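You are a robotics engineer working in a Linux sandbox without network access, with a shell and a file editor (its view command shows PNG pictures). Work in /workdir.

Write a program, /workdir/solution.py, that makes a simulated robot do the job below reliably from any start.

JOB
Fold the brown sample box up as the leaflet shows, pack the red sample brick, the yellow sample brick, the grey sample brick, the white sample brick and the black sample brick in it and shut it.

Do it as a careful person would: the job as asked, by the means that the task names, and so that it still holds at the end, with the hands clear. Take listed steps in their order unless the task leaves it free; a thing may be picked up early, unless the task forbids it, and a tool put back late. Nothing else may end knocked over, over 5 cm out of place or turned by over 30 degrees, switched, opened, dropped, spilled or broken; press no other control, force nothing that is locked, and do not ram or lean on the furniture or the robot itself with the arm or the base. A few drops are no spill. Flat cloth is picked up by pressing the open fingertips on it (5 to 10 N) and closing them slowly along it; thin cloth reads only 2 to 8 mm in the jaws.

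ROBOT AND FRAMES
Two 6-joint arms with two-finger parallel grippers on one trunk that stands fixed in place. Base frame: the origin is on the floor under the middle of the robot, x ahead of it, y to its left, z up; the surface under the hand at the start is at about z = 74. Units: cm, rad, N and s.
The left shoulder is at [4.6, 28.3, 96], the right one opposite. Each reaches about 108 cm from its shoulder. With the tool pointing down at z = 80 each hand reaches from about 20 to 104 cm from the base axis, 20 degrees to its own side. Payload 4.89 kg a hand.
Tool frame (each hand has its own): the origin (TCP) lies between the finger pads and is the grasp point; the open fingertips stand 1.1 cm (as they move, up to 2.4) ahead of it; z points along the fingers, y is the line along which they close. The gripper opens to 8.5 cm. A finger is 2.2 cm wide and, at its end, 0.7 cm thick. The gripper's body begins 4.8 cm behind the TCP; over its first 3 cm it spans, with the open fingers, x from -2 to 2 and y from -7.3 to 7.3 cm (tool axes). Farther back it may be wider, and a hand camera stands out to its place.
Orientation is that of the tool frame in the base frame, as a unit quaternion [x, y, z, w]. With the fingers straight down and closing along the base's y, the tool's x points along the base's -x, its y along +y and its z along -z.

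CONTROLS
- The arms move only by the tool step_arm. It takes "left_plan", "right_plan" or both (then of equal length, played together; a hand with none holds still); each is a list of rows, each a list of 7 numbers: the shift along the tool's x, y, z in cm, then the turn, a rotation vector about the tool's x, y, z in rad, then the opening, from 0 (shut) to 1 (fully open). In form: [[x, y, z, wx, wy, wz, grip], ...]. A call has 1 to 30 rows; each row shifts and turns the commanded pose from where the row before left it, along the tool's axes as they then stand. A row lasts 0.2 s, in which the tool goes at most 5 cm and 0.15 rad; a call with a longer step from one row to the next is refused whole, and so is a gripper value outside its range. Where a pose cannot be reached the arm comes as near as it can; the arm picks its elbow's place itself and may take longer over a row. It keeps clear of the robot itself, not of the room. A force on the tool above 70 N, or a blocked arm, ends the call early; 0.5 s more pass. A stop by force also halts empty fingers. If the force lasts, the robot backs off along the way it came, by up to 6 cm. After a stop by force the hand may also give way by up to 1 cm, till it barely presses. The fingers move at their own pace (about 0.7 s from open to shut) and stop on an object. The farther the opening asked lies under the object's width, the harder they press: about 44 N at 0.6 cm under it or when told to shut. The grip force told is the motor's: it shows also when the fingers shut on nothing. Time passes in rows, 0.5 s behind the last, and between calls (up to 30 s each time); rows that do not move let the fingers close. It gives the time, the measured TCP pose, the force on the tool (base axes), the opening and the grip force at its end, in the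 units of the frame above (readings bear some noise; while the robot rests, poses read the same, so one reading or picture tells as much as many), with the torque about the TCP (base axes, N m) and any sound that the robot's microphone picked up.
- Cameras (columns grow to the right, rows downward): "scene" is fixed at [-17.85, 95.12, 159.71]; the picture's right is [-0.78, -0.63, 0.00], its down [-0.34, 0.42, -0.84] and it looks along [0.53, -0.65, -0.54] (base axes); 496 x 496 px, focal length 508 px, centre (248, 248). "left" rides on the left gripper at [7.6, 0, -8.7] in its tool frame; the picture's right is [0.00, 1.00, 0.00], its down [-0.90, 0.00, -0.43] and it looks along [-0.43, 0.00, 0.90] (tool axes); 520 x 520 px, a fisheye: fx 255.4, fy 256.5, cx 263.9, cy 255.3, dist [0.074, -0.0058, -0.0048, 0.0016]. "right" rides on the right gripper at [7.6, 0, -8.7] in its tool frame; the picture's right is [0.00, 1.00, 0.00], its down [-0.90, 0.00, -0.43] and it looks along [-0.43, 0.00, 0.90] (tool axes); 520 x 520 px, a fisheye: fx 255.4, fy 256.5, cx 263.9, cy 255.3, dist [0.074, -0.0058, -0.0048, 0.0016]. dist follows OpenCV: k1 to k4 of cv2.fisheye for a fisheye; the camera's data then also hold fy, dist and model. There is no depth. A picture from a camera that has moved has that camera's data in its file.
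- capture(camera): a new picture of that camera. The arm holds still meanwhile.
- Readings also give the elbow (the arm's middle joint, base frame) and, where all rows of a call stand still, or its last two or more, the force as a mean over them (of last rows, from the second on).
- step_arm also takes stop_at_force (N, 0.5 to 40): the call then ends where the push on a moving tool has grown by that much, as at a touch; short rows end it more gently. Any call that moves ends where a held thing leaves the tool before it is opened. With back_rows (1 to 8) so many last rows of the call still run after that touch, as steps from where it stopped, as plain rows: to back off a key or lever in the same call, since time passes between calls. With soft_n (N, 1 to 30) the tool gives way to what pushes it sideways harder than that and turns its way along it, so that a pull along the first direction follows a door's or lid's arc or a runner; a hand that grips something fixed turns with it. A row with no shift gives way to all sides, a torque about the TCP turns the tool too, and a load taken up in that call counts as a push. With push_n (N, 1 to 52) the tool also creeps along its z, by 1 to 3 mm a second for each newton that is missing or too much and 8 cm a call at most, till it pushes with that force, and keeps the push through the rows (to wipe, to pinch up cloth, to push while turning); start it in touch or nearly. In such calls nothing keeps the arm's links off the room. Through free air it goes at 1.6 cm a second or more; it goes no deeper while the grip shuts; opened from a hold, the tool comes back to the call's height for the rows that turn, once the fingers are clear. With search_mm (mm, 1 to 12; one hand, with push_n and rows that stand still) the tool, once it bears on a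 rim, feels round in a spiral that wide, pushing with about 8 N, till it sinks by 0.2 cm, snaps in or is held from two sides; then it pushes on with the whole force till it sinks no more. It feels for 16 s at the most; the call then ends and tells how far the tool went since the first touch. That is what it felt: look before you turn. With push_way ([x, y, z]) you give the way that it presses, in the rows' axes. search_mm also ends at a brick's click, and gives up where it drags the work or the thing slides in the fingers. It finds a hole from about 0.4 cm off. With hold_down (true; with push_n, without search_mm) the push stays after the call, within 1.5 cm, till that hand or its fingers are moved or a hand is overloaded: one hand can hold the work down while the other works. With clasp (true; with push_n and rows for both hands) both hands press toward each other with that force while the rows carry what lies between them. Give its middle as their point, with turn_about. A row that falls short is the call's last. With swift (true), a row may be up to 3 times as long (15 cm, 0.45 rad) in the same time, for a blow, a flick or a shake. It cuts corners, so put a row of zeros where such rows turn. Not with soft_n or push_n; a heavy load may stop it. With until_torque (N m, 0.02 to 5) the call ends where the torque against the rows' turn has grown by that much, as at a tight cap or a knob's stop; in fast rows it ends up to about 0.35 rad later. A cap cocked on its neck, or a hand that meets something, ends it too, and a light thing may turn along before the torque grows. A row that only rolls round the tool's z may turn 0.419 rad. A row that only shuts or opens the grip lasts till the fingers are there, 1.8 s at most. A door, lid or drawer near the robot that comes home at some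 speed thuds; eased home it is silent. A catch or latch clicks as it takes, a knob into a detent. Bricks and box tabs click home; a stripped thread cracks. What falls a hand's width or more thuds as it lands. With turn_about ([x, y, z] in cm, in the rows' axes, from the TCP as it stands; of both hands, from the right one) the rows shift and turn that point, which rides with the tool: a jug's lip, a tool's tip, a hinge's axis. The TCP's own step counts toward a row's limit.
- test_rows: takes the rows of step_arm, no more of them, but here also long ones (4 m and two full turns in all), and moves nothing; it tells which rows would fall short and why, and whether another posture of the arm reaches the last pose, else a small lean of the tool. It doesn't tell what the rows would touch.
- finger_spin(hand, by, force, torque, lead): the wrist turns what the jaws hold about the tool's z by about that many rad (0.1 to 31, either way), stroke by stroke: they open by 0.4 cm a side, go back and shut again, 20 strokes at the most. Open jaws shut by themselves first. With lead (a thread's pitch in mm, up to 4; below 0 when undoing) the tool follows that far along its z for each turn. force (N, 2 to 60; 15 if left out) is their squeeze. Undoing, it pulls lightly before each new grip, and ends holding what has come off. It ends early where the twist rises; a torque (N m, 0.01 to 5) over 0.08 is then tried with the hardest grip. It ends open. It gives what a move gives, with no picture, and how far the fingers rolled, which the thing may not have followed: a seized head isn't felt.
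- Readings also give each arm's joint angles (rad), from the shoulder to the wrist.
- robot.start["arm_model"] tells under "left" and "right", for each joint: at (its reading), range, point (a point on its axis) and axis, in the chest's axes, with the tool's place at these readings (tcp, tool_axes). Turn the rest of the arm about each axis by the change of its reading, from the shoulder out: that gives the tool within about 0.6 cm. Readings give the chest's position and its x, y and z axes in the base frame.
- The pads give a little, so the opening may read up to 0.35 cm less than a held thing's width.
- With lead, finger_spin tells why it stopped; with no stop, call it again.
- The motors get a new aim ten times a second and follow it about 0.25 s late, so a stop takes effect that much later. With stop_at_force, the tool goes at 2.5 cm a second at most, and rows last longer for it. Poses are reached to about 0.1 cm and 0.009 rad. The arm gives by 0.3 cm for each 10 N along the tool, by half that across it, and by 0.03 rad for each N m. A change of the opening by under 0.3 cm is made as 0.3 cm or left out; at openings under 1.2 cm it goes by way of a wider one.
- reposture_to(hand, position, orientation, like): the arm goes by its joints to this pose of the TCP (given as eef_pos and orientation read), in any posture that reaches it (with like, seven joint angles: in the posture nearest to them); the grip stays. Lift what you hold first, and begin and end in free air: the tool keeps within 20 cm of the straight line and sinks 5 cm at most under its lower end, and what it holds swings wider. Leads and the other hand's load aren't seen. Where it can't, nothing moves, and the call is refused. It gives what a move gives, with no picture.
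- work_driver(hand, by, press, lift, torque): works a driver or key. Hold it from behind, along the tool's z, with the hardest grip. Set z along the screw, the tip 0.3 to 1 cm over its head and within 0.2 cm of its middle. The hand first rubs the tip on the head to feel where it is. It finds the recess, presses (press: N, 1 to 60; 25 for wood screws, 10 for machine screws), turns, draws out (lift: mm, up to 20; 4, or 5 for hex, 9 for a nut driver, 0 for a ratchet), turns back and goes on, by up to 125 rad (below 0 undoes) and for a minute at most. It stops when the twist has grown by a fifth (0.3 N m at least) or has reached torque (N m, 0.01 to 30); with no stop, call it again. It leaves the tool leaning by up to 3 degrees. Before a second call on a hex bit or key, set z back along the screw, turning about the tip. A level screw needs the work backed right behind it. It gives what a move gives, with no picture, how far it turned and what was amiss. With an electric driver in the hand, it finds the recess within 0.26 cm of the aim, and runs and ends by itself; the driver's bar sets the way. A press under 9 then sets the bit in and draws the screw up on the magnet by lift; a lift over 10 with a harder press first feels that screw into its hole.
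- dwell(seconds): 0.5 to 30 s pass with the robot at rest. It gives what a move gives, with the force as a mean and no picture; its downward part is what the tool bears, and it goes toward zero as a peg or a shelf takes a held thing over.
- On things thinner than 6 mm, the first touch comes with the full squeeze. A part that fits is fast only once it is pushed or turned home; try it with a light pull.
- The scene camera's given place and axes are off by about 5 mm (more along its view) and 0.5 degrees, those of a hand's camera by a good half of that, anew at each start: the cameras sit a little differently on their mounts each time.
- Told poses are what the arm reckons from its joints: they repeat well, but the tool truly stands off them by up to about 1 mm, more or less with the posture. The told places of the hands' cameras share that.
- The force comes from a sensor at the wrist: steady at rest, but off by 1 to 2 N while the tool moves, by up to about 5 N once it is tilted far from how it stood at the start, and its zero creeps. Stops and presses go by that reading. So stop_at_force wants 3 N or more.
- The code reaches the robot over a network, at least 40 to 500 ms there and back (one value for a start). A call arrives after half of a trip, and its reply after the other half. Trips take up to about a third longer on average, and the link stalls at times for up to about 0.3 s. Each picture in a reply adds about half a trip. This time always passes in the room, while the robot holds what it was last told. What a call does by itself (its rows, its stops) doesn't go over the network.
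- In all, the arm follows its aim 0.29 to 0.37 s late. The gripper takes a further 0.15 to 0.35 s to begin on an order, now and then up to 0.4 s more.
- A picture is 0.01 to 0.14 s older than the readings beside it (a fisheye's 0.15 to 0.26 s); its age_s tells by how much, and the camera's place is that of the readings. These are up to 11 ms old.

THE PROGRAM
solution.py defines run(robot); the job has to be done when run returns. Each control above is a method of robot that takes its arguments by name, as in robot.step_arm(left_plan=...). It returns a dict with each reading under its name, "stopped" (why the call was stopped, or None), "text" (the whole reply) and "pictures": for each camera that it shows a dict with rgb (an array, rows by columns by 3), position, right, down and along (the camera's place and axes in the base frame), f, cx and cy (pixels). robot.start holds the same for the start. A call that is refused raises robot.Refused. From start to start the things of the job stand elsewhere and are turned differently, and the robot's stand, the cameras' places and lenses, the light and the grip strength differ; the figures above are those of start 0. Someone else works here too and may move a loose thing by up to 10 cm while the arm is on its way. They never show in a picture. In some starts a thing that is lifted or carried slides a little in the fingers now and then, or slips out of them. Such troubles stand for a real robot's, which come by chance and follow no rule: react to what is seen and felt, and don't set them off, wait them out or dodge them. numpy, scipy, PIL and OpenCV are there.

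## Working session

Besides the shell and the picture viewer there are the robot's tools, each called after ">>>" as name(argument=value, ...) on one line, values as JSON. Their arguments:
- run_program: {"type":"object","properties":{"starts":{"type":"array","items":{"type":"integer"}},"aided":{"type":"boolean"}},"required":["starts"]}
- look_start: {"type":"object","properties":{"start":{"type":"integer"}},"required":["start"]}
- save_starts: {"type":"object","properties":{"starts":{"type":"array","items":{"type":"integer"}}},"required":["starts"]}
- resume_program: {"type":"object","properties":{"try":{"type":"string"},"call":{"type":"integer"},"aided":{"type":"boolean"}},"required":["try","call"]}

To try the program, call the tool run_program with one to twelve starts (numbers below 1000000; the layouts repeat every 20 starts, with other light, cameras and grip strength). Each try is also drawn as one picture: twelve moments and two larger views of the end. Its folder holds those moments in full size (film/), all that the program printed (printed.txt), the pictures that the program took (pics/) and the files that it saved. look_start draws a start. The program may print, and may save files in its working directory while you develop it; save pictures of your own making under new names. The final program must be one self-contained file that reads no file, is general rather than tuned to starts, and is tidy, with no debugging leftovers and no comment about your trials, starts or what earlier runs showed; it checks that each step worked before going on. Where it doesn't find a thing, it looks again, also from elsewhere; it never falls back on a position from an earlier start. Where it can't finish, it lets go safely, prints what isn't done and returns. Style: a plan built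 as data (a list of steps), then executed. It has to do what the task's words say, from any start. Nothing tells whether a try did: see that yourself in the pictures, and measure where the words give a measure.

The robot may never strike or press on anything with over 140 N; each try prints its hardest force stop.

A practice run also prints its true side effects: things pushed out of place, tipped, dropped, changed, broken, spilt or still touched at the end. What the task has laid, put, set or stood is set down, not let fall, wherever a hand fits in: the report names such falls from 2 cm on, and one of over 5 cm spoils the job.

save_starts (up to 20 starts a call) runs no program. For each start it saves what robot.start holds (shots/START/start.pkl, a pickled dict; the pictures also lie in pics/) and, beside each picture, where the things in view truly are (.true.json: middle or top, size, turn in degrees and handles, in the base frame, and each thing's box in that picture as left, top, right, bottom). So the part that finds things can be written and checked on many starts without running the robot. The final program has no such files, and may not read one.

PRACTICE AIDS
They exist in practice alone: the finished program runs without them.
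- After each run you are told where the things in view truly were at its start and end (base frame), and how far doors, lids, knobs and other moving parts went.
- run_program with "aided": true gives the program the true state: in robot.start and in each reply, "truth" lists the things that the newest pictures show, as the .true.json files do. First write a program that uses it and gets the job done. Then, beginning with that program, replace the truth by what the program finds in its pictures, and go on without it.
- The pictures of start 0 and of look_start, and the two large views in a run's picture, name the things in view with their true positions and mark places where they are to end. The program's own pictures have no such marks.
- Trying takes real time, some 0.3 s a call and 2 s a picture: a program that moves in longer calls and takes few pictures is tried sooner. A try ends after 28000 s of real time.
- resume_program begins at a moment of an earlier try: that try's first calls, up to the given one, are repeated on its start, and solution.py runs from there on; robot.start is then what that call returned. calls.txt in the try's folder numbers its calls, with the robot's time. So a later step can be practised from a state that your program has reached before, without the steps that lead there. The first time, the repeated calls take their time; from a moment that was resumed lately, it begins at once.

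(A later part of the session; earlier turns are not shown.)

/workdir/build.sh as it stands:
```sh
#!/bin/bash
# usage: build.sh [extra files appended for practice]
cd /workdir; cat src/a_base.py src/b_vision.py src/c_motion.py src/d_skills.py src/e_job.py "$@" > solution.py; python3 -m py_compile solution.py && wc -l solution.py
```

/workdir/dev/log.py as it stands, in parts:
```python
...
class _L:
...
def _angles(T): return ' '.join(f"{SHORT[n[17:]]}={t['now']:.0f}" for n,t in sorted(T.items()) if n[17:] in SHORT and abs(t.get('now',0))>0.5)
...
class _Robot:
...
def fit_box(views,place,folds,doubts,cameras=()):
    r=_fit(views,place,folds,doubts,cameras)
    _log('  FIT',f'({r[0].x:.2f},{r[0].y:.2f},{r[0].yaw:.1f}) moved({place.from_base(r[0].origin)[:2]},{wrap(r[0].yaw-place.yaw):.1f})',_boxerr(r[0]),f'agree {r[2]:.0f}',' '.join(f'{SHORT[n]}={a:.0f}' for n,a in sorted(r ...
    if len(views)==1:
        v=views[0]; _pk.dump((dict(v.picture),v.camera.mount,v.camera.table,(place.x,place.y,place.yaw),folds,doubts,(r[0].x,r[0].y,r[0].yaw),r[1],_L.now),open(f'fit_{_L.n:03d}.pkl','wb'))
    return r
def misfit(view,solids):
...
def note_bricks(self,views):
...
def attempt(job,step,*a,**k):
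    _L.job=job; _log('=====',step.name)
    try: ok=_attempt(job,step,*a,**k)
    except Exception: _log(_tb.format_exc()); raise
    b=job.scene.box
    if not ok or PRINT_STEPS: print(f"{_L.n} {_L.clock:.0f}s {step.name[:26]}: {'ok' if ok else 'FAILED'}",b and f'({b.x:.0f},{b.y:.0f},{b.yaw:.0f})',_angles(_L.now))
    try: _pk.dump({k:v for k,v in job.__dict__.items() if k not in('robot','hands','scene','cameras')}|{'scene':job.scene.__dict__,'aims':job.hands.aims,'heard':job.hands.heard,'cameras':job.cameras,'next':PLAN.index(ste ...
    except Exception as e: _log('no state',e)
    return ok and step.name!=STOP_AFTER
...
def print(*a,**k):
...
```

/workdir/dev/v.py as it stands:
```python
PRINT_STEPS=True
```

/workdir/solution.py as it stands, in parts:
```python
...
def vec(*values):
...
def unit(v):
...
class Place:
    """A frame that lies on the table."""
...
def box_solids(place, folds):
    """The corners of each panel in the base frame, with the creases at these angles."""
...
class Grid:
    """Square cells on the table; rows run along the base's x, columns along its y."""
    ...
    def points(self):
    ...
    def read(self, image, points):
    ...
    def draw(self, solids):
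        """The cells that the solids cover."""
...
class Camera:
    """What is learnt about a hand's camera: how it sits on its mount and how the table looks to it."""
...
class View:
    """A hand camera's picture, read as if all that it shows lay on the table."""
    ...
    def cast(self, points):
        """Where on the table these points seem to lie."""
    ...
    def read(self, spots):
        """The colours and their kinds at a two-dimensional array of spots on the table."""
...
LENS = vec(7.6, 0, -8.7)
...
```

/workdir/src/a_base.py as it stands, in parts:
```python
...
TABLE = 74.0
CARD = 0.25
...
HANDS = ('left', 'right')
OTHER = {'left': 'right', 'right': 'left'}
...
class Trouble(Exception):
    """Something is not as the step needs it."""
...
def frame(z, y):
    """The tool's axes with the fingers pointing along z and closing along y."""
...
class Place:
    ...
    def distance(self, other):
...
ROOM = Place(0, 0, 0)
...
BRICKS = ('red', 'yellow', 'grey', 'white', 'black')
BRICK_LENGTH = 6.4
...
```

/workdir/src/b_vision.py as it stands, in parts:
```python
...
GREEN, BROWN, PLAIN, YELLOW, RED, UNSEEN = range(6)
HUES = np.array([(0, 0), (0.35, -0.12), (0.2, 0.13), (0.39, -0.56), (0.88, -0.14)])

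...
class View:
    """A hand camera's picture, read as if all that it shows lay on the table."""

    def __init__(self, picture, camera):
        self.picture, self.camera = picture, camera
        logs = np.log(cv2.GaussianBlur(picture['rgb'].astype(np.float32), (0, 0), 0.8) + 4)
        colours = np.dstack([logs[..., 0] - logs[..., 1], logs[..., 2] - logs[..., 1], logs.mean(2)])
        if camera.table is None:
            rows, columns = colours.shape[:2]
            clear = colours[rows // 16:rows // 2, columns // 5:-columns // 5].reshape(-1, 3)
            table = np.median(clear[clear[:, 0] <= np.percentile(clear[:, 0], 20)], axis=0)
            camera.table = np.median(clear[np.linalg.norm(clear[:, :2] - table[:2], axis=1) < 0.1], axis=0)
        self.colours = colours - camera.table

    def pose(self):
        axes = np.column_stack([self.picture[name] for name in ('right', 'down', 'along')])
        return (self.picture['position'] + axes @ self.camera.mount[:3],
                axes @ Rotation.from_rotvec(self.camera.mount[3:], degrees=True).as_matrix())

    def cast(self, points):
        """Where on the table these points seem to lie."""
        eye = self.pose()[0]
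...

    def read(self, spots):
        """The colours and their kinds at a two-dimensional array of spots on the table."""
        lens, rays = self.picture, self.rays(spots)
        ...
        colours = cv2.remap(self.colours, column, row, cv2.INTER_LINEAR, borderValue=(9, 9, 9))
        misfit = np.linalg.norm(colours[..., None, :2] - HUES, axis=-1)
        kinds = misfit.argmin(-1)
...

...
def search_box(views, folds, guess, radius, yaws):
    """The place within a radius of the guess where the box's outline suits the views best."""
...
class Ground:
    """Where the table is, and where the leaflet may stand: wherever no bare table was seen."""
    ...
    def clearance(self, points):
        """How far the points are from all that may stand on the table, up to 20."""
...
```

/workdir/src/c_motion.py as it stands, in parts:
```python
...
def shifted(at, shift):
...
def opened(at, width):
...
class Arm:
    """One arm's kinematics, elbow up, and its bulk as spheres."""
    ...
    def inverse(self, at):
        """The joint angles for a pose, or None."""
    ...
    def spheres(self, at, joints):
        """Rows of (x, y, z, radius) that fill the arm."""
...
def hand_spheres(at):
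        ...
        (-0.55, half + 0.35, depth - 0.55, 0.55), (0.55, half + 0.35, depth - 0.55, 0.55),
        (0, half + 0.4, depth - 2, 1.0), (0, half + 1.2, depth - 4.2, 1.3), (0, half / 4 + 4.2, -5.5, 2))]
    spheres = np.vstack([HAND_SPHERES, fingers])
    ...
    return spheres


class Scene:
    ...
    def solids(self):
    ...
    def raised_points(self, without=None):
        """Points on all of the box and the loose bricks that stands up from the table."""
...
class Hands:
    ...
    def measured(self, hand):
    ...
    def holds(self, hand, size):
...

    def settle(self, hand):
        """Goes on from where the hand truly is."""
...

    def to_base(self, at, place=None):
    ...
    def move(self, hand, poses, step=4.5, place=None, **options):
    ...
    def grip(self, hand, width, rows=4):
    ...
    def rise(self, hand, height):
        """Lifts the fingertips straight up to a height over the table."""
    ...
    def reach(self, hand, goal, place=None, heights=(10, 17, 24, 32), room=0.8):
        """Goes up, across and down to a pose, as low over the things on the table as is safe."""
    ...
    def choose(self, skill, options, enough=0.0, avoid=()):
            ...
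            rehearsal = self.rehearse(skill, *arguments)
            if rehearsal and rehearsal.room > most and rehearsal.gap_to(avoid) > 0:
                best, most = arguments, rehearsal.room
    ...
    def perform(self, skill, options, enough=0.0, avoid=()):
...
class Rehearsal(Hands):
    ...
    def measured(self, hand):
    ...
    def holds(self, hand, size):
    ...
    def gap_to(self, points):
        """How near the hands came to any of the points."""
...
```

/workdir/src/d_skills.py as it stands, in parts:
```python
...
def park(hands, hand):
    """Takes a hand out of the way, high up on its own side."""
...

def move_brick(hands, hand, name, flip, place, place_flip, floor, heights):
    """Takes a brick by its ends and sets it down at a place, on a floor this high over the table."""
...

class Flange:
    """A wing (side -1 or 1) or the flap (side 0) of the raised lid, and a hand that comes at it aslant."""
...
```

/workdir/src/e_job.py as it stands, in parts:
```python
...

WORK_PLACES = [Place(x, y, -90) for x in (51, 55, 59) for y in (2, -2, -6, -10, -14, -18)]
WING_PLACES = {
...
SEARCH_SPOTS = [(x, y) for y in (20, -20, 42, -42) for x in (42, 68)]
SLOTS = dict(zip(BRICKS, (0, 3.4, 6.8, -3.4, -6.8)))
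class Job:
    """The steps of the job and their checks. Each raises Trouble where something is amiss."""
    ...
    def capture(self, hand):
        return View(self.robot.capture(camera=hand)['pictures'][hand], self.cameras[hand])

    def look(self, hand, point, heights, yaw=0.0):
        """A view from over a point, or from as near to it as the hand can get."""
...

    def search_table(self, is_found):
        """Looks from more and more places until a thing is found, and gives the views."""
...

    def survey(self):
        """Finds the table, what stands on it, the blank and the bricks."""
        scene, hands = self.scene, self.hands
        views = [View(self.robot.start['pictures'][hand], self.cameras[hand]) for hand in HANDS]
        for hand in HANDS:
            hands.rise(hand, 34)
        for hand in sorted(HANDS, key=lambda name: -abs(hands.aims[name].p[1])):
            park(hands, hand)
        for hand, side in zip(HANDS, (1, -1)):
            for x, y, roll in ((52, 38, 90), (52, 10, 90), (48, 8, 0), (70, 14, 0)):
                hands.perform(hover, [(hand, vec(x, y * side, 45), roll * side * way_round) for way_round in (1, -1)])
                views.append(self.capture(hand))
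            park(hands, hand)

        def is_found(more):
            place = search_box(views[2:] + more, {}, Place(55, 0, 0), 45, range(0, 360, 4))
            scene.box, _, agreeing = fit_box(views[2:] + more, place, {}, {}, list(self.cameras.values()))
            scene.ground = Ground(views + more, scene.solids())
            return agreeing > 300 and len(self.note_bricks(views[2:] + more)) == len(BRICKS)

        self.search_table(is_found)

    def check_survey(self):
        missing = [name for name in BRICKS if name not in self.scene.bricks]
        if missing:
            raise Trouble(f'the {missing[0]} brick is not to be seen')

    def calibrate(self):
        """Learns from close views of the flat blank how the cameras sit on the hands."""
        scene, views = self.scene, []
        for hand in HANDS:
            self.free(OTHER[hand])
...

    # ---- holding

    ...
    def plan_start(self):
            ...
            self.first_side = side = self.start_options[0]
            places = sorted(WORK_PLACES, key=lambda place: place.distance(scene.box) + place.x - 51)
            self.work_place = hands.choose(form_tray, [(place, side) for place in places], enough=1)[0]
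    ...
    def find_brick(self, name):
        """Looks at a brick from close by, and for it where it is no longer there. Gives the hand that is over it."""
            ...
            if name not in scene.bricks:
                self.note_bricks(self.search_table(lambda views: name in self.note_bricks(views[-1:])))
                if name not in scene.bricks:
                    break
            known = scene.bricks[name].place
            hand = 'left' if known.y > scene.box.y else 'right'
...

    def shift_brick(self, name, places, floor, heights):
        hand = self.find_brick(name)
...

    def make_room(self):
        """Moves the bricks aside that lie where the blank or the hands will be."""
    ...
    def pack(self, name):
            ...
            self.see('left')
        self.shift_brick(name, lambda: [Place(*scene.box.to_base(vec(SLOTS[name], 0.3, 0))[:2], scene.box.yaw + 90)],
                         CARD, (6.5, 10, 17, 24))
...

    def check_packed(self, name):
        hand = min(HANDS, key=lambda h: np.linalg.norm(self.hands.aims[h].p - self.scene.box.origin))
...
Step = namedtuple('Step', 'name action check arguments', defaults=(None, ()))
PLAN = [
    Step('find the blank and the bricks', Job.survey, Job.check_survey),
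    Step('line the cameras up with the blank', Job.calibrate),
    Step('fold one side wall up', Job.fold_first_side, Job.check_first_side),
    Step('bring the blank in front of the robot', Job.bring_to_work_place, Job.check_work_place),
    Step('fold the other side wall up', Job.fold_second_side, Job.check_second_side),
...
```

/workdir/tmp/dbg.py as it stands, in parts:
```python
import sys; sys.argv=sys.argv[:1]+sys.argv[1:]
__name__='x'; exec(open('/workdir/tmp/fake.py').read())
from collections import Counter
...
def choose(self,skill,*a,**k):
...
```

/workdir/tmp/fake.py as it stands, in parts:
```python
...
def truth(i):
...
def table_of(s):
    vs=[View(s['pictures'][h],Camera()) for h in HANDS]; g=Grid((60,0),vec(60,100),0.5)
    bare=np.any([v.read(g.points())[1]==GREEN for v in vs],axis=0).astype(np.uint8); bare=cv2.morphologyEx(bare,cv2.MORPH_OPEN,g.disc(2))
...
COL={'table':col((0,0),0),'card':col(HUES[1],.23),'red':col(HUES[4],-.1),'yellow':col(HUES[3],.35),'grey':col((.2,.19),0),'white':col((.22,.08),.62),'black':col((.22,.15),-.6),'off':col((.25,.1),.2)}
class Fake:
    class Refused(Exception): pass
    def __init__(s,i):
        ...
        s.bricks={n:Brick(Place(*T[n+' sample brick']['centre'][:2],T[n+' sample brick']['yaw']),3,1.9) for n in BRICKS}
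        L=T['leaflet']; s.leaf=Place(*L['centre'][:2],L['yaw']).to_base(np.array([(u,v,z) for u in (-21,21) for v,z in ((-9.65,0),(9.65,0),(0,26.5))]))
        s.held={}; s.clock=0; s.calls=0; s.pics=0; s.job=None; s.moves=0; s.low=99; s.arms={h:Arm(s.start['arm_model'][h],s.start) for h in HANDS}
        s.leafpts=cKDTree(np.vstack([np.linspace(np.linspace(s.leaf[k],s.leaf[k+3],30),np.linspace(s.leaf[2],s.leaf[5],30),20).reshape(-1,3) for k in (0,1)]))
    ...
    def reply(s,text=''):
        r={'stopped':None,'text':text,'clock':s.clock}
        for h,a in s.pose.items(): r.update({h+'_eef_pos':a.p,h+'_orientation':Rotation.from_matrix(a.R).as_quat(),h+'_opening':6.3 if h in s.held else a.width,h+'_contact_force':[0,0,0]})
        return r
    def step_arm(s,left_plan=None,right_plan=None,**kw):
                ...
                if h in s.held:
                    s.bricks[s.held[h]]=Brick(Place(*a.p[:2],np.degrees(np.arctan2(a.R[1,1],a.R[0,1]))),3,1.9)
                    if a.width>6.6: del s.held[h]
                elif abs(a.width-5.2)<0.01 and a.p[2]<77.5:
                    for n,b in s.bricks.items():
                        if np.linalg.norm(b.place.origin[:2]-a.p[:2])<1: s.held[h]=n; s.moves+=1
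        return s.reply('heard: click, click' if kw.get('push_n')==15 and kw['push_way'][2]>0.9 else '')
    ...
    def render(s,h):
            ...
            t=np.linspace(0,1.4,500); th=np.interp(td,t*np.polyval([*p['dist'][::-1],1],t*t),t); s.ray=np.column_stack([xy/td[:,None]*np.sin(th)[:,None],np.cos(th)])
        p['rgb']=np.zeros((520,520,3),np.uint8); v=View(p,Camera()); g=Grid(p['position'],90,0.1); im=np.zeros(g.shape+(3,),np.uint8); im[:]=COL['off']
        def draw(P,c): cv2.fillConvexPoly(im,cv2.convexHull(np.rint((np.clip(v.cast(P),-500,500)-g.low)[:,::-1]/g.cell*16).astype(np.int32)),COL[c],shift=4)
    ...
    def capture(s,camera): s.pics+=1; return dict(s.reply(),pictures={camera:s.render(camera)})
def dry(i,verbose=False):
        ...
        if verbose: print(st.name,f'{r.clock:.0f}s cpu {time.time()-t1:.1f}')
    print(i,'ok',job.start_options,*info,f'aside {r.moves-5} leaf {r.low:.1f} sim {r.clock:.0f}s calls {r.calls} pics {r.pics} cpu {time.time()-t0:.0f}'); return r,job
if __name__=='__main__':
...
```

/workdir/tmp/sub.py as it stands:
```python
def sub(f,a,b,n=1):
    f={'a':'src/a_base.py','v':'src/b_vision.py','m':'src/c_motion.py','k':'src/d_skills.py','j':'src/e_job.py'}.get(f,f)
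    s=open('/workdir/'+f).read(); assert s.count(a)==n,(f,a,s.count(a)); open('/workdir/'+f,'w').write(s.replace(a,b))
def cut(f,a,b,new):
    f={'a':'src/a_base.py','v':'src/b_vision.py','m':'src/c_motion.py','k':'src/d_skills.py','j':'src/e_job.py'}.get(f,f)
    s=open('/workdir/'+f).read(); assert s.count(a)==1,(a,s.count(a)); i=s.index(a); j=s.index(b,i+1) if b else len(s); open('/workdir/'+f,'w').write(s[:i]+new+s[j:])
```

View /workdir/tmp/m.png

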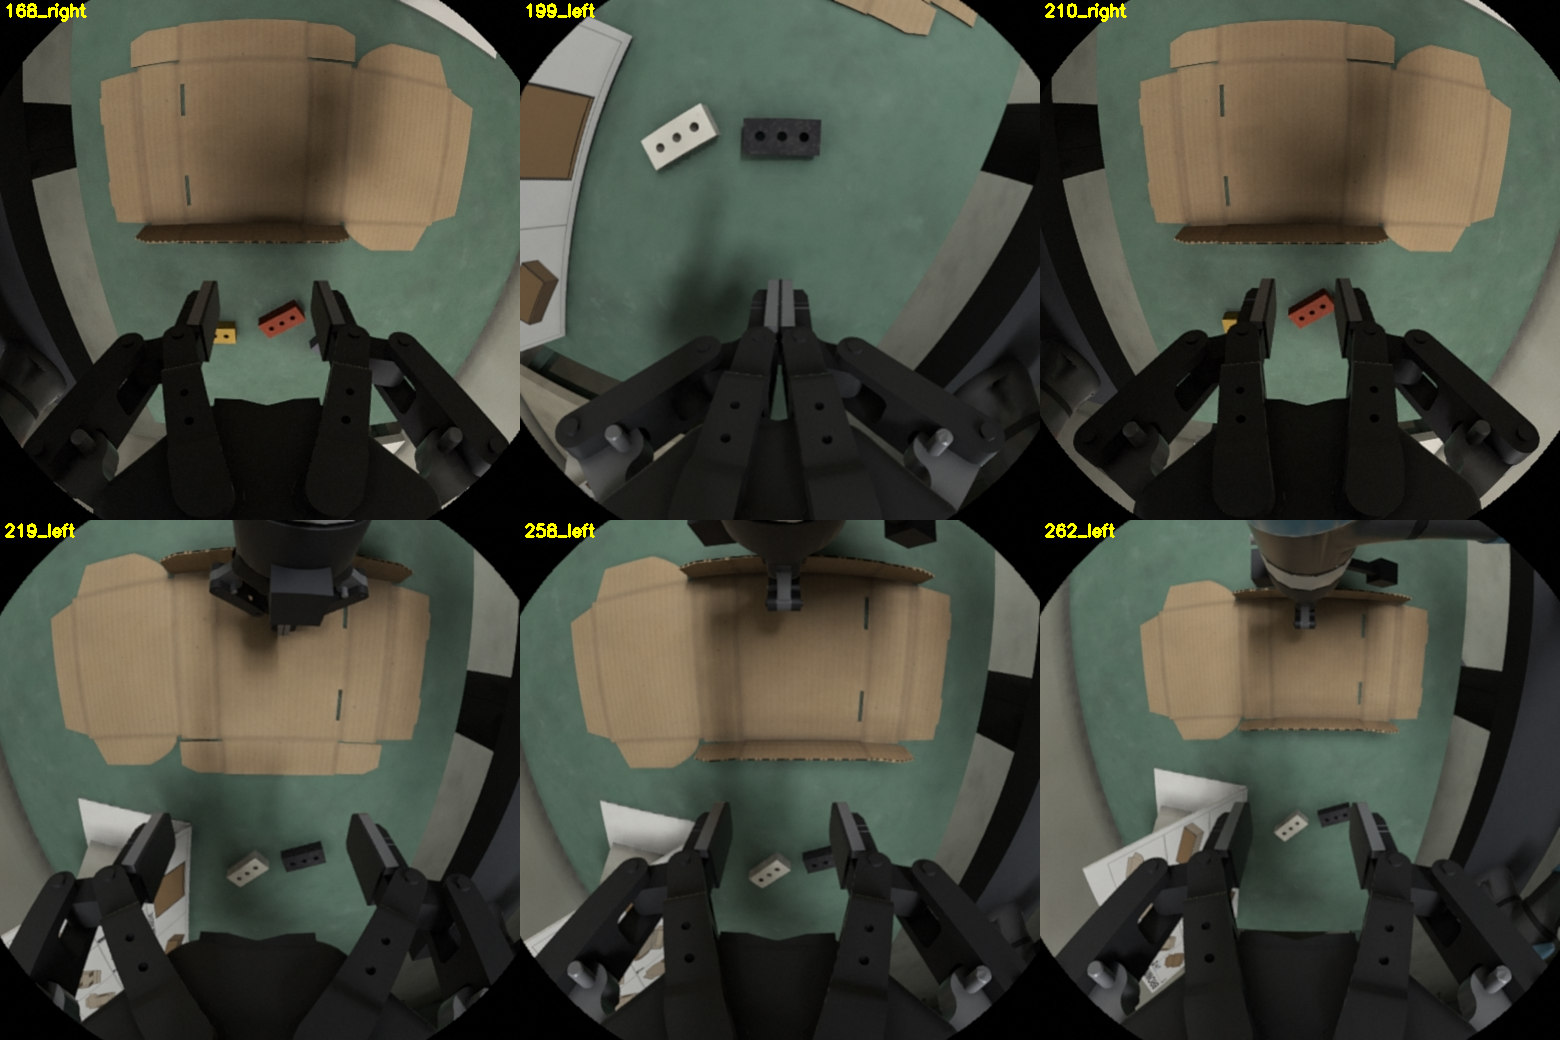

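```bash
cd /workdir && cat > tmp/lib.py <<'E'
import sys,pickle,json,time,glob,traceback
import __main__
exec(compile(''.join(open(f'/workdir/src/{f}.py').read() for f in 'a_base b_vision c_motion d_skills e_job'.split()),'solution.py','exec'),__main__.__dict__)
E
cat > tmp/t1.py <<'E'
import pickle
exec(open('/workdir/tmp/lib.py').read())
def load(f):
    pic,mount,table,p0,folds,doubts,p1,f1,now=pickle.load(open(f,'rb')); c=Camera(); c.mount=mount; c.table=table
    return View(pic,c),Place(*p0),folds,Place(*p1),f1,now
v,*_=load('runs/036_start3/fit_182.pkl'); p=v.picture
right,down,along=V,unit(vec(-.9016,0,-.4326)),unit(vec(-.4326,0,.9016))
y,z=np.meshgrid(np.arange(2,9,0.0125),np.arange(-6,2,0.0125)); P=np.dstack([1.1+0*y,y,z])-LENS
r=P@np.column_stack([right,down,along]); ac=np.hypot(r[...,0],r[...,1]); an=np.arctan2(ac,r[...,2]); sc=an*np.polyval([*p['dist'][::-1],1],an**2)/ac
im=cv2.remap(p['rgb'],(p['cx']+p['f']*sc*r[...,0]).astype('f'),(p['cy']+p['fy']*sc*r[...,1]).astype('f'),cv2.INTER_CUBIC)
im=np.clip((im/255.)**0.6*280,0,255).astype(np.uint8)
im[::80,:]=(255,255,0); im[:,::80]=(255,255,0)
out=[cv2.resize(im,(560,640))]
for n in (182,217):
    v,p0,f0,p1,f1,now=load(f'runs/036_start3/fit_{n}.pkl'); g=Grid(p1.origin,32,0.1); k=v.read(g.points())[1]
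    c=np.array([(0,120,0),(190,130,60),(150,150,150),(255,255,0),(255,0,0),(0,0,0)],np.uint8)[k]
    sh=g.draw([v.cast(s) for s in box_solids(p1,f1)]); c[cv2.morphologyEx(sh,cv2.MORPH_GRADIENT,np.ones((2,2)))>0]=(255,255,255)
    out.append(c[:640,:640])
cv2.imwrite('tmp/m.png',np.hstack(out)[...,::-1])
E
python3 tmp/t1.py
```

```text
(no output)
```

View /workdir/tmp/m.png

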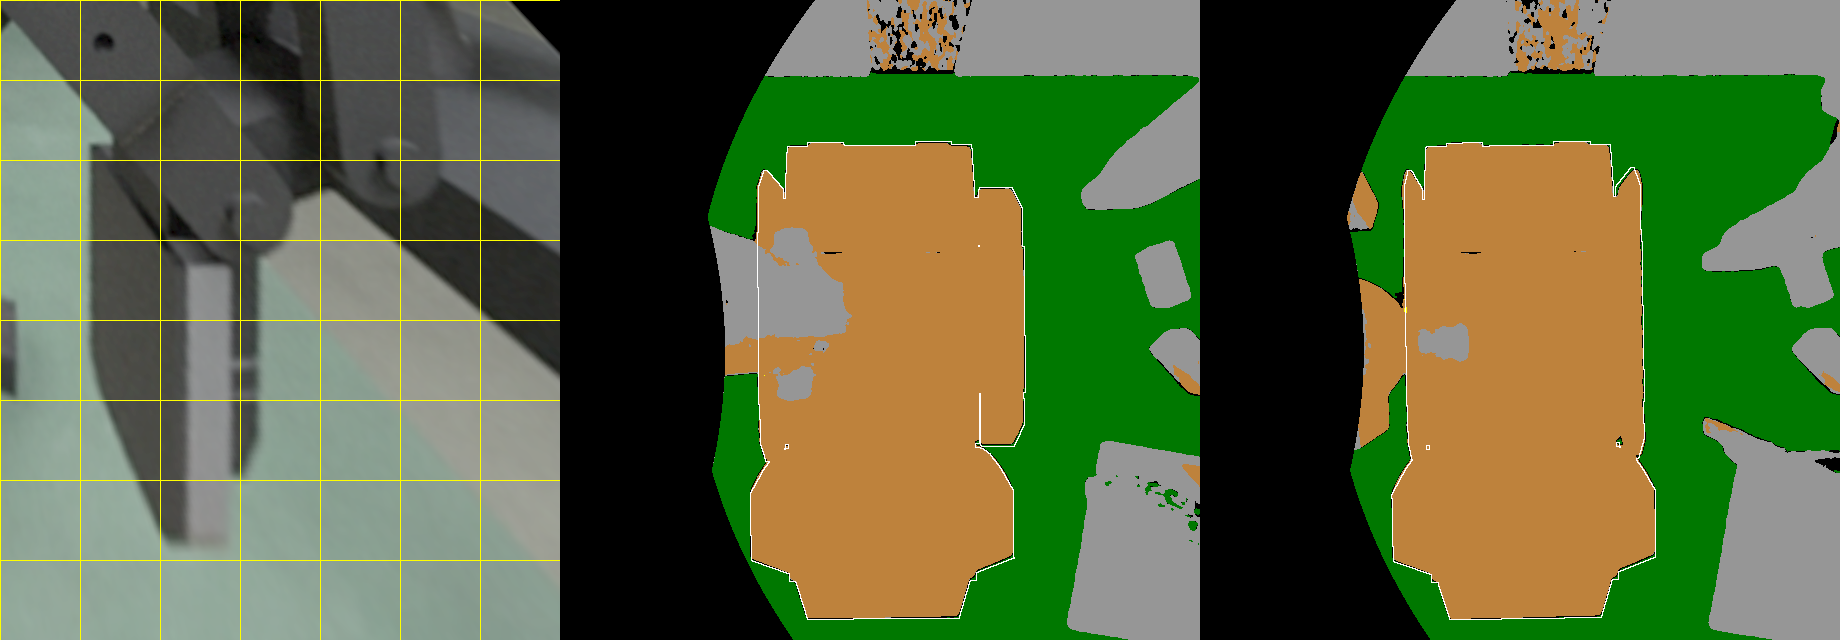

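```bash
cd /workdir && python3 - <<'E'
exec(open('/workdir/tmp/sub.py').read())
# --- mask the robot in the views
sub('v','''    def __init__(self, picture, camera):
        self.picture, self.camera = picture, camera
''','''    def __init__(self, picture, camera, robot_spheres):
        self.picture, self.camera = picture, camera
''')
sub('v','''        self.colours = colours - camera.table

''','''        self.colours = colours - camera.table
        eye, axes = self.pose()
        rays = (robot_spheres[:, :3] - eye) @ axes
        sizes = (robot_spheres[:, 3] + 0.4) / np.linalg.norm(rays, axis=1)
        for column, row, angle, size in zip(*self.pixels(rays), sizes):
            if size < 0.5 and angle < 1.5:
                cv2.circle(self.colours, (int(column), int(row)), int(1.25 * picture['f'] * size), NO_COLOUR, -1)

''')
sub('v','''HUES = np.array(''','''NO_COLOUR = (9, 9, 9)
HUES = np.array(''')
cut('v','''    def read(self, spots):
        """The colours and their kinds''','''        misfit = np.linalg.norm(colours''','''    def pixels(self, rays):
        """The columns and rows of rays in the camera's axes, and their angles in radians off its axis."""
        lens, across = self.picture, np.hypot(rays[..., 0], rays[..., 1]) + 1e-9
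        angle = np.arctan2(across, rays[..., 2])
        scale = angle * np.polyval([*lens['dist'][::-1], 1], angle ** 2) / across
        return lens['cx'] + lens['f'] * scale * rays[..., 0], lens['cy'] + lens['fy'] * scale * rays[..., 1], angle

    def read(self, spots):
        """The colours and their kinds at a two-dimensional array of spots on the table."""
        column, row, angle = np.float32(self.pixels(self.rays(spots)))
        colours = cv2.remap(self.colours, column, row, cv2.INTER_LINEAR, borderValue=NO_COLOUR)
''')
sub('v','''    """A hand camera's picture, read as if all that it shows lay on the table."""''','''    """A hand camera's picture with the robot blotted out, read as if all that it shows lay on the table."""''')
sub('m','''        (0, half + 0.4, depth - 2, 1.0),''','''        (-0.3, half + 0.7, depth - 1.15, 0.65), (0.3, half + 0.7, depth - 1.15, 0.65), (0, half + 0.4, depth - 2, 1.0),
       ''')
sub('m','''    def settle(self, hand):''','''    def spheres(self):
        """Rows of (x, y, z, radius) that fill both hands and arms."""
        poses = {hand: self.measured(hand) for hand in HANDS}
        return np.vstack([hand_spheres(at) for at in poses.values()] + [
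            self.arms[hand].spheres(at, vec(*self.reading[hand + '_joint angles'])[Arm.JOINTS])
            for hand, at in poses.items()])

    def settle(self, hand):''')
sub('m','rehearsal.gap_to(avoid) > 0:','rehearsal.gap_to(avoid) > 0.25:')
sub('j','''['pictures'][hand], self.cameras[hand])

    def look''','''['pictures'][hand], self.cameras[hand], self.hands.spheres())

    def look''')
# --- survey with calibration
cut('j','''    def survey(self):''','''    # ---- holding''','''    def survey(self):
        """Finds the table, what stands on it, the blank and the bricks; the blank shows how the cameras sit."""
        scene, hands, cameras = self.scene, self.hands, list(self.cameras.values())
        first, views = [self.capture(hand) for hand in HANDS], []
        for hand in HANDS:
            hands.rise(hand, 34)
        for hand in sorted(HANDS, key=lambda name: -abs(hands.aims[name].p[1])):
            park(hands, hand)
        for hand, side in zip(HANDS, (1, -1)):
            for x, y, roll in ((52, 38, 90), (52, 10, 90), (48, 8, 0), (70, 14, 0)):
                hands.perform(hover, [(hand, vec(x, y * side, 45), roll * side * flip) for flip in (1, -1)])
                views.append(self.capture(hand))
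            park(hands, hand)
        place = search_box(views, {}, Place(55, 0, 0), 45, range(0, 360, 4))
        scene.box = fit_box(views, place, {}, {}, cameras)[0]
        scene.ground = Ground(first + views, scene.solids())
        self.note_bricks(views)
        for hand in HANDS:
            for yaw in (0, 90):
                views.append(self.look(hand, scene.box.to_base(4 * V), (30 + yaw / 15, 44), scene.box.yaw + yaw))
            park(hands, hand)
        scene.box, _, agreeing = fit_box(views, scene.box, {}, {}, cameras)
        if agreeing < 500 or max(misfit(view, scene.solids()) for view in views) > 25:
            raise Trouble('the views of the blank disagree')

    def check_bricks(self):
        for name in BRICKS:
            if name not in self.scene.bricks:
                self.find_brick(name)

''')
sub('j','''    Step('find the blank and the bricks', Job.survey, Job.check_survey),
    Step('line the cameras up with the blank', Job.calibrate),
''','''    Step('find the blank and the bricks', Job.survey, Job.check_bricks),
''')
cut('j','''    def search_table(self''','''    def survey(self''','''    def search_for(self, name):
        """Looks from one place after another until a brick is seen."""
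        for x, y in SEARCH_SPOTS:
            hand = 'left' if y > 0 else 'right'
            self.free(OTHER[hand])
            if name in self.note_bricks([self.look(hand, (x, y), (40, 48))]):
                return
        raise Trouble(f'the {name} brick is not to be seen')

''')
sub('j','''                self.note_bricks(self.search_table(lambda views: name in self.note_bricks(views[-1:])))
                if name not in scene.bricks:
                    break
''','''                self.search_for(name)
''')
# --- grips of a brick
cut('k','def move_brick(','class Flange','''def move_brick(hands, hand, name, jaws, leeway, place, flip, floor, heights):
    """Takes a brick and sets it down at a place, on a floor this high over the table.

    The jaws close along the direction jaws of the brick's own frame, after opening wider than it by leeway.
    """
    brick = hands.scene.bricks[name]
    span = abs(jaws @ vec(BRICK_LENGTH, brick.width, 0))

    def spanning(at, across, height, width):
        return opened(pose(vec(at.x, at.y, height + 0.45), frame(-Z, at.axes @ across), span), width)

    low = spanning(brick.place, jaws, 0, span + leeway)
    hands.reach(hand, shifted(low, (brick.height + 0.3) * Z), ROOM, room=0.3)
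    if hands.move(hand, [low], place=ROOM, stop_at_force=8):
        raise Trouble(f'the fingers landed on something at the {name} brick')
    hands.grip(hand, span - 1.2)
    if not hands.holds(hand, span):
        raise Trouble(f'the fingers missed the {name} brick')
    del hands.scene.bricks[name]
    low = spanning(place, flip * jaws, floor, span - 1.2)
    hands.reach(hand, shifted(low, 2.6 * Z), ROOM, heights, room=0.3)
    if not hands.holds(hand, span):
        raise Trouble(f'the {name} brick slipped out')
    hands.move(hand, [shifted(low, -0.15 * Z)], place=ROOM, stop_at_force=5)
    hands.grip(hand, span + 1, 3)
    hands.rise(hand, 8)
    hands.scene.bricks[name] = brick._replace(place=place)


''')
cut('j','''    def shift_brick(''','''    def make_room''','''    def brick_options(self, hand, name, places, floor, heights, axes):
        options = [(hand, name, sign * axis, leeway, place, flip, floor, heights) for place in places
                   for leeway in (2.1, 1.3) for axis in axes for sign in (1, -1) for flip in (1, -1)]
        return self.hands.choose(move_brick, options, enough=4, avoid=self.scene.raised_points(without=name))

    def put_aside(self, name):
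        """Moves a brick to the nearest free spot."""
        scene, grid, hand = self.scene, self.scene.ground.grid, self.find_brick(name)
        points, old = grid.points(), scene.bricks[name].place
        free = (self.keep_out > 6) & (scene.ground.to_edge > 7)
        for other, brick in scene.bricks.items():
            if other != name:
                free &= np.linalg.norm(points - brick.place.origin[:2], axis=-1) > 10.5
        spots = points[free & (points[..., 0] > 32) & (np.linalg.norm(points, axis=-1) < 85)]
        spots = spots[scene.ground.clearance(np.insert(spots, 2, TABLE, axis=1)) > 10]
        costs = np.linalg.norm(spots - old.origin[:2], axis=-1)
        costs += 30 * ((spots[:, 1] > scene.box.y) != (old.y > scene.box.y))
        places = [Place(*spot, old.yaw) for spot in spots[np.argsort(costs)][:600:100]]
        move_brick(self.hands, *self.brick_options(hand, name, places, 0, (3.2, 7, 12, 24), (U, V)))

''')
cut('j','''        self.shift_brick(name, lambda''','''    def check_packed''','''        slot = Place(*scene.box.to_base(vec(SLOTS[name], 0.3, 0))[:2], scene.box.yaw + 90)
        for crowded in (False, True):
            if crowded:
                self.put_aside(name)
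            hand = self.find_brick(name)
            try:
                options = self.brick_options(hand, name, [slot], CARD, (6.5, 10, 17, 24), (U,))
            except Trouble:
                continue
            move_brick(self.hands, *options)
            self.packed.append(name)
            del scene.bricks[name]
            return
        raise Trouble(f'the {name} brick cannot be taken by its ends')

''')
sub('j','WORK_PLACES = [Place(x, y, -90) for x in (51, 55, 59) for y in (2, -2, -6, -10, -14, -18)]','WORK_PLACES = [Place(x, y, -90) for x in (51, 55, 59, 47) for y in range(2, -27, -4)]')
# fake
sub('tmp/fake.py',"View(s['pictures'][h],Camera())","View(s['pictures'][h],Camera(),np.zeros((0,4)))")
sub('tmp/fake.py',"v=View(p,Camera());","v=View(p,Camera(),np.zeros((0,4)));")
sub('tmp/fake.py',"h+'_contact_force':[0,0,0]})","h+'_contact_force':[0,0,0],h+'_joint angles':np.insert(s.arms[h].inverse(a),2,0)})")
sub('tmp/fake.py',"L=T['leaflet'];","L=T.get('leaflet') or dict(centre=LEAF.get(i,(82,42)),yaw=-90);")
sub('tmp/fake.py',"class Fake:","LEAF={}\nclass Fake:")
sub('tmp/fake.py',"if a.width>6.6: del s.held[h]","if a.width>s.span: del s.held[h]")
sub('tmp/fake.py',"elif abs(a.width-5.2)<0.01 and a.p[2]<77.5:","elif min(abs(a.width-5.2),abs(a.width-1.8))<0.01 and a.p[2]<77.5:")
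sub('tmp/fake.py',"s.held[h]=n; s.moves+=1","s.held[h]=n; s.moves+=1; s.span=a.width+1.2; s.across+=s.span<4")
sub('tmp/fake.py',"np.degrees(np.arctan2(a.R[1,1],a.R[0,1]))),3,1.9)","np.degrees(np.arctan2(a.R[1,1],a.R[0,1]))+90*(s.span<4)),3,1.9)")
sub('tmp/fake.py',"6.3 if h in s.held","s.span-0.1 if h in s.held")
sub('tmp/fake.py',"s.held={};","s.across=0; s.held={};")
sub('tmp/fake.py',"aside {r.moves-5}","aside {r.moves-5}/{r.across}")
E
python3 -c "
import pickle; s=pickle.load(open('/workdir/shots/3/start.pkl','rb')); print([k for k in s])"
python3 tmp/mont.py tmp/m.png 4 0.8 $(for i in 8 9 10 11 14 15 16 18; do ls shots/$i/pics/*scene.png; done)
```

```text
['stopped', 'text', 'clock', 'left_eef_pos', 'left_orientation', 'left_contact_force', 'left_ft_torque', 'left_opening', 'left_finger_force', 'left_joint angles', 'left_elbow', 'right_eef_pos', 'right_orientation', 'right_contact_force', 'right_ft_torque', 'right_opening', 'right_finger_force', 'right_joint angles', 'right_elbow', 'chest position', 'chest axes', 'pictures', 'arm_model']
```

View /workdir/tmp/m.png

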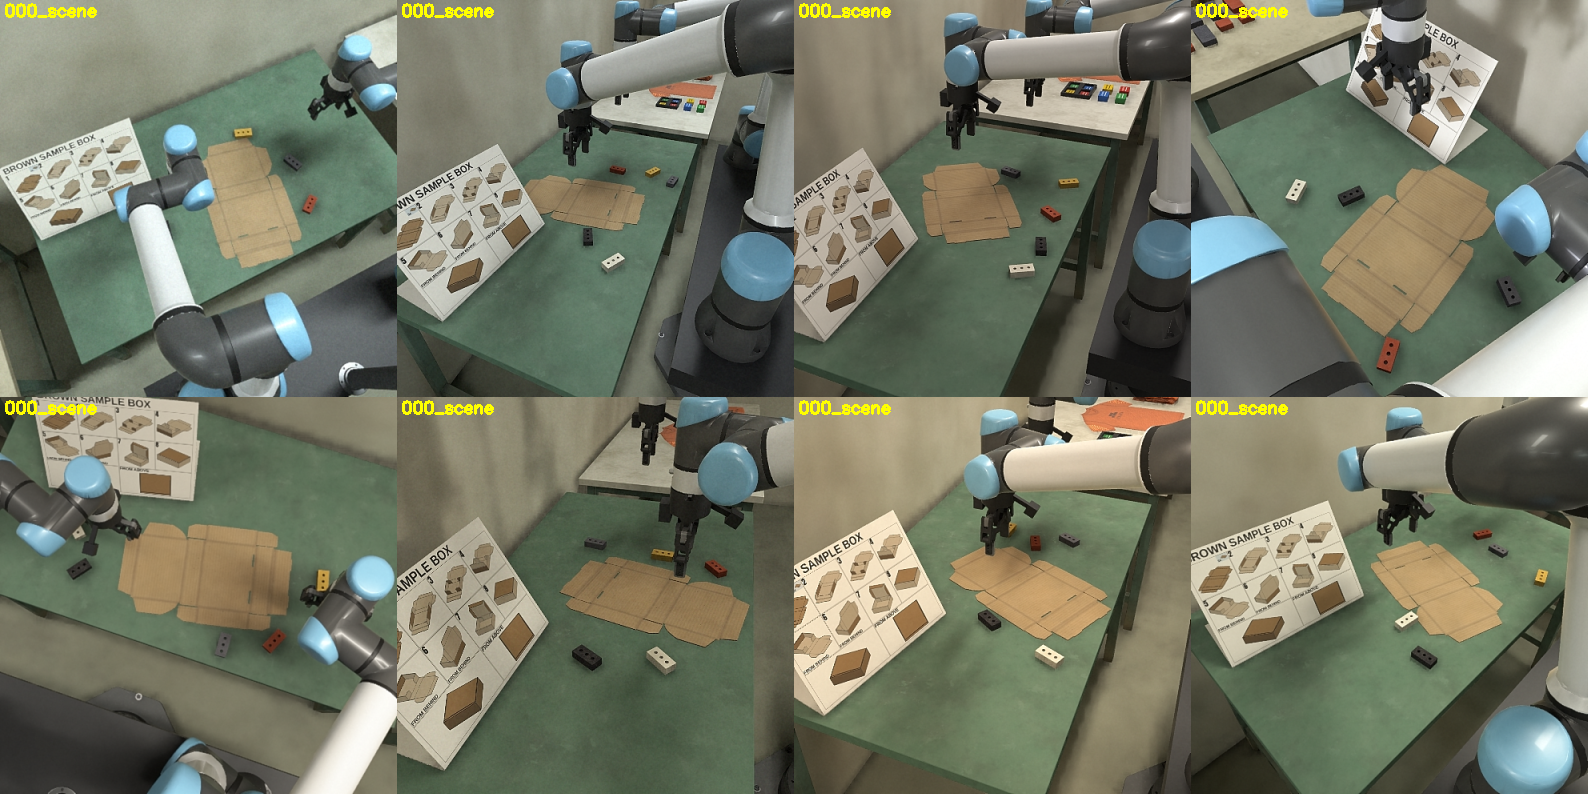

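```bash
cd /workdir && cat > tmp/t2.py <<'E'
__name__='x'; exec(open('/workdir/tmp/fake.py').read())
off=[];est={}
for i in range(20):
    s=pickle.load(open(f'/workdir/shots/{i}/start.pkl','rb')); T=truth(i); vs=[View(s['pictures'][h],Camera(),np.zeros((0,4))) for h in HANDS]
    b=T['brown sample box']; g=Ground(vs,box_solids(Place(*b['centre'][:2],b['yaw']),{})); P=g.obstacles.data; P=P[(P[:,2]==74)&(P[:,1]>0)&(P[:,0]>52)]
    P=P[np.abs(P[:,1]-35)<25]; k=np.argmin(P[:,0]+P[:,1]); c=P[k,:2]; est[i]=c
    L=T.get('leaflet')
    if L: off.append(vec(*L['centre'][:2])-c)
    print(i,c,L and (vec(*L['centre'][:2])-c))
print({i:tuple((c+np.median(off,0)).round(0).tolist()) for i,c in est.items() if 'leaflet' not in truth(i)})
E
python3 tmp/t2.py
cat > dev/resume.py <<'E'

def run(robot):
    st=_pk.load(open(STATE,'rb')); r=_Robot(robot)
    r.start=dict(robot.start,arm_model=st.pop('arm_model'),**st.pop('chest')); job=Job(r); _L.job=job
    job.scene.__dict__.update(st.pop('scene')); job.hands.aims=st.pop('aims'); job.hands.heard=st.pop('heard'); k=st.pop('next'); job.__dict__.update(st)
    _L.n=int(STATE.split('_')[-1][:-4])
    if 'EXPERIMENT' in globals(): return EXPERIMENT(job)
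    for step in PLAN[k:]:
        if not attempt(job,step): break
    print(f'{_L.n} calls, {_L.clock:.0f} s, real {_time.time()-_L.t0:.0f} s;',_angles(_L.T))
E
python3 - <<'E'
exec(open('/workdir/tmp/sub.py').read())
sub('dev/log.py',"'next':PLAN.index(step)+1}","'next':PLAN.index(step)+1,'arm_model':job.robot.start['arm_model'],'chest':{k:job.robot.start[k] for k in ('chest position','chest axes')}}")
sub('dev/log.py',"(dict(v.picture),v.camera.mount","(dict(v.picture,spheres=_L.job.hands.spheres()),v.camera.mount")
sub('dev/log.py',"    if len(views)==1:","    if len(views)>1: _pk.dump(([(dict(v.picture),np.packbits(v.colours[...,0]>8),list(_L.job.cameras.values()).index(v.camera),v.camera.table) for v in views],_L.T),open(f'cal_{_L.n:03d}.pkl','wb'))\n    else:")
E
./build.sh dev/log.py dev/v.py
```

```text
0 [70.5 16.5] [10.6 19.1]
1 [70.5 27. ] [11.5 18.7]
2 [99.  10.5] [-2.9 34.8]
3 [64.5 16.5] [12.  18.8]
4 [69. 30.] [ 7.9 19.9]
5 [76.5 16.5] [ 6.2 21.6]
6 [79.5 19.5] [ 6.7 21.9]
7 [57.  10.5] [10.9 15.9]
8 [73.5 27. ] None
9 [66. 21.] None
10 [72. 27.] None
11 [70.5 12. ] None
12 [69. 18.] [ 8.3 21.2]
13 [72. 27.] [ 8.2 20.9]
14 [76.5 10.5] None
15 [85.5 15. ] None
16 [78.  13.5] None
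17 [75.  16.5] [12.3 19. ]
18 [69. 18.] None
19 [73.5 25.5] [ 5.2 21.3]
{8: (82.0, 47.0), 9: (74.0, 41.0), 10: (80.0, 47.0), 11: (79.0, 32.0), 14: (85.0, 31.0), 15: (94.0, 35.0), 16: (86.0, 34.0), 18: (77.0, 38.0)}
1756 solution.py
```

```bash
cd /workdir && sed -i 's/^LEAF={}/LEAF={8:(82,47),9:(74,41),10:(80,47),11:(79,32),14:(85,31),15:(94,35),16:(86,34),18:(77,38)}/' tmp/fake.py && OMP_NUM_THREADS=1 python3 tmp/fake.py 3 3 2>&1 | tail -5; (OMP_NUM_THREADS=1 nohup python3 -u tmp/fake.py 7 8 9 10 11 12 13 14 15 16 17 18 19 0 1 2 4 5 6 > tmp/dry.txt 2>&1 &)
```

```text
3 ok (1, 'left', 0, 0, -1) (47,-2,-90) (55,0,-180) (47,-11,-150) aside 1/0 leaf 4.1 sim 945s calls 461 pics 53 cpu 23
3 ok (1, 'left', 0, 0, -1) (47,-2,-90) (55,0,-180) (47,-11,-150) aside 1/0 leaf 4.1 sim 945s calls 461 pics 53 cpu 22
```

```bash
cd /workdir && python3 - <<'E'
exec(open('/workdir/tmp/sub.py').read())
sub('j','place.distance(scene.box) + place.x - 51)','place.distance(scene.box) + 2 * abs(place.x - 52))')
E
./build.sh dev/log.py dev/v.py; pkill -f fake.py; (OMP_NUM_THREADS=1 nohup python3 -u tmp/fake.py 7 8 9 10 11 12 13 14 15 16 17 18 19 0 1 2 4 5 6 > tmp/dry.txt 2>&1 &)
```

```text
1756 solution.py
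```

>>> run_program(starts=[3], aided=true)

```text
start 3: the program ran to its end; ended at 588 s after 285 calls; force stops 0; side effects: none; picture: runs/037_start3/film.png
truly, at the start (base frame, cm): brown sample box middle [48.6, -4.0, 74.1], turned -88.0 degrees; red sample brick middle [54.6, -27.9, 74.9], turned 36.0 degrees; brown sample box inside top [48.8, -4.0, 74.3], turned -88.0 degrees; yellow sample brick middle [44.5, -26.2, 74.9], turned 2.0 degrees; grey sample brick middle [63.9, -21.0, 74.9], turned -35.0 degrees; white sample brick middle [55.2, 24.6, 74.9], turned 44.0 degrees; black sample brick middle [46.6, 21.9, 74.9], turned -162.0 degrees; leaflet middle [76.5, 35.3, 87.3], turned -101.0 degrees; brown sample box left lid wing middle [67.6, 7.6, 74.1], turned to 0.0 degrees (shut 90.0, open 0.0); brown sample box left back ear middle [57.9, 8.3, 74.1], turned to 0.0 degrees (shut 90.0, open 0.0); brown sample box right back ear middle [58.7, -15.7, 74.1], turned to 0.0 degrees (shut 90.0, open 0.0); brown sample box right side middle [49.0, -16.0, 74.1], turned to 0.0 degrees (shut 90.0, open 0.0); brown sample box left side middle [48.2, 8.0, 74.1], turned to 0.0 degrees (shut 90.0, open 0.0); brown sample box right lid wing middle [68.3, -14.4, 74.1], turned to 0.0 degrees (shut 90.0, open 0.0); brown sample box lid middle [67.6, -3.4, 74.1], turned to 0.0 degrees (shut 90.0, open 0.0); brown sample box right front ear middle [39.0, -16.4, 74.1], turned to -0.0 degrees (shut 90.0, open 0.0)
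truly, at the end (base frame, cm): brown sample box middle [51.1, -6.3, 74.2], turned -90.0 degrees; red sample brick middle [54.6, -27.9, 74.9], turned 36.0 degrees; brown sample box inside top [51.3, -6.3, 74.3], turned -90.0 degrees; yellow sample brick middle [44.5, -31.1, 74.9], turned 2.0 degrees; grey sample brick middle [63.0, -34.4, 74.9], turned -34.0 degrees; white sample brick middle [55.2, 24.6, 74.9], turned 44.0 degrees; black sample brick middle [46.6, 21.9, 74.9], turned -162.0 degrees; brown sample box right front ear middle [41.1, -16.4, 76.6], turned to -4.4 degrees (shut 90.0, open 0.0); brown sample box right side middle [51.1, -16.2, 76.5], turned to 83.4 degrees (shut 90.0, open 0.0); leaflet middle [76.5, 35.3, 87.3], turned -101.0 degrees; brown sample box right back ear middle [60.8, -16.4, 76.4], turned to -4.3 degrees (shut 90.0, open 0.0)
truly, parts that move: brown sample box left lid wing turns from 90 (shut) to 0 (open) degrees: 0 at the start, 0 to 0 on the way, 0 at the end; brown sample box left back ear turns from 90 (shut) to 0 (open) degrees: 0 at the start, -14.5 to 0.1 on the way, -1.5 at the end; brown sample box right back ear turns from 90 (shut) to 0 (open) degrees: 0 at the start, -16.5 to 0 on the way, -4.3 at the end; brown sample box right side turns from 90 (shut) to 0 (open) degrees: 0 at the start, 0 to 142 on the way, 83.4 at the end; brown sample box left side turns from 90 (shut) to 0 (open) degrees: 0 at the start, 0 to 141.4 on the way, 83.1 at the end; brown sample box right lid wing turns from 90 (shut) to 0 (open) degrees: 0 at the start, 0 to 0.5 on the way, 0.4 at the end; brown sample box lid turns from 90 (shut) to 0 (open) degrees: 0 at the start, -0.1 to 0.1 on the way, 0 at the end; brown sample box right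 front ear turns from 90 (shut) to 0 (open) degrees: -0 at the start, -16.5 to -0 on the way, -4.4 at the end
64 106s find the blank and the bri: ok (49,-4,-88) 
127 245s fold one side wall up: ok (49,-4,-88) RBe=-4 Rs=83
151 291s bring the blank in front o: ok (51,-6,-90) RBe=-4 RFe=-4 Rs=83
182 358s fold the other side wall u: ok (51,-6,-90) LBe=-1 Ls=83 RBe=-4 RFe=-4 Rs=83
Could not fold the left front ear in: the left front ear stands at 3 degrees.
Could not fold the left front ear in: the left front ear stands at 3 degrees.
Could not fold the left front ear in: the left front ear stands at 13 degrees.
285 588s fold the left front ear in: FAILED (51,-6,-90) RBe=-4 RFe=-4 Rs=83
Not done: fold the left front ear in; fold the left back ear in; fold the right front ear in; fold the right back ear in; fold the front wall up and roll the inner wall over; click the tabs into their slots; fold the back wall up; pack the red brick; pack the yellow brick; pack the grey brick; pack the white brick; pack the black brick; fold the left wing in; fold the right wing in; fold the flap in; shut the lid; take the hands away.
285 calls, 588 s, real 731 s; Fw=-1 Iw=1 LBe=-2 LFe=8 Ls=83 RBe=-4 RFe=-4 Rs=83 Wt=1
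```

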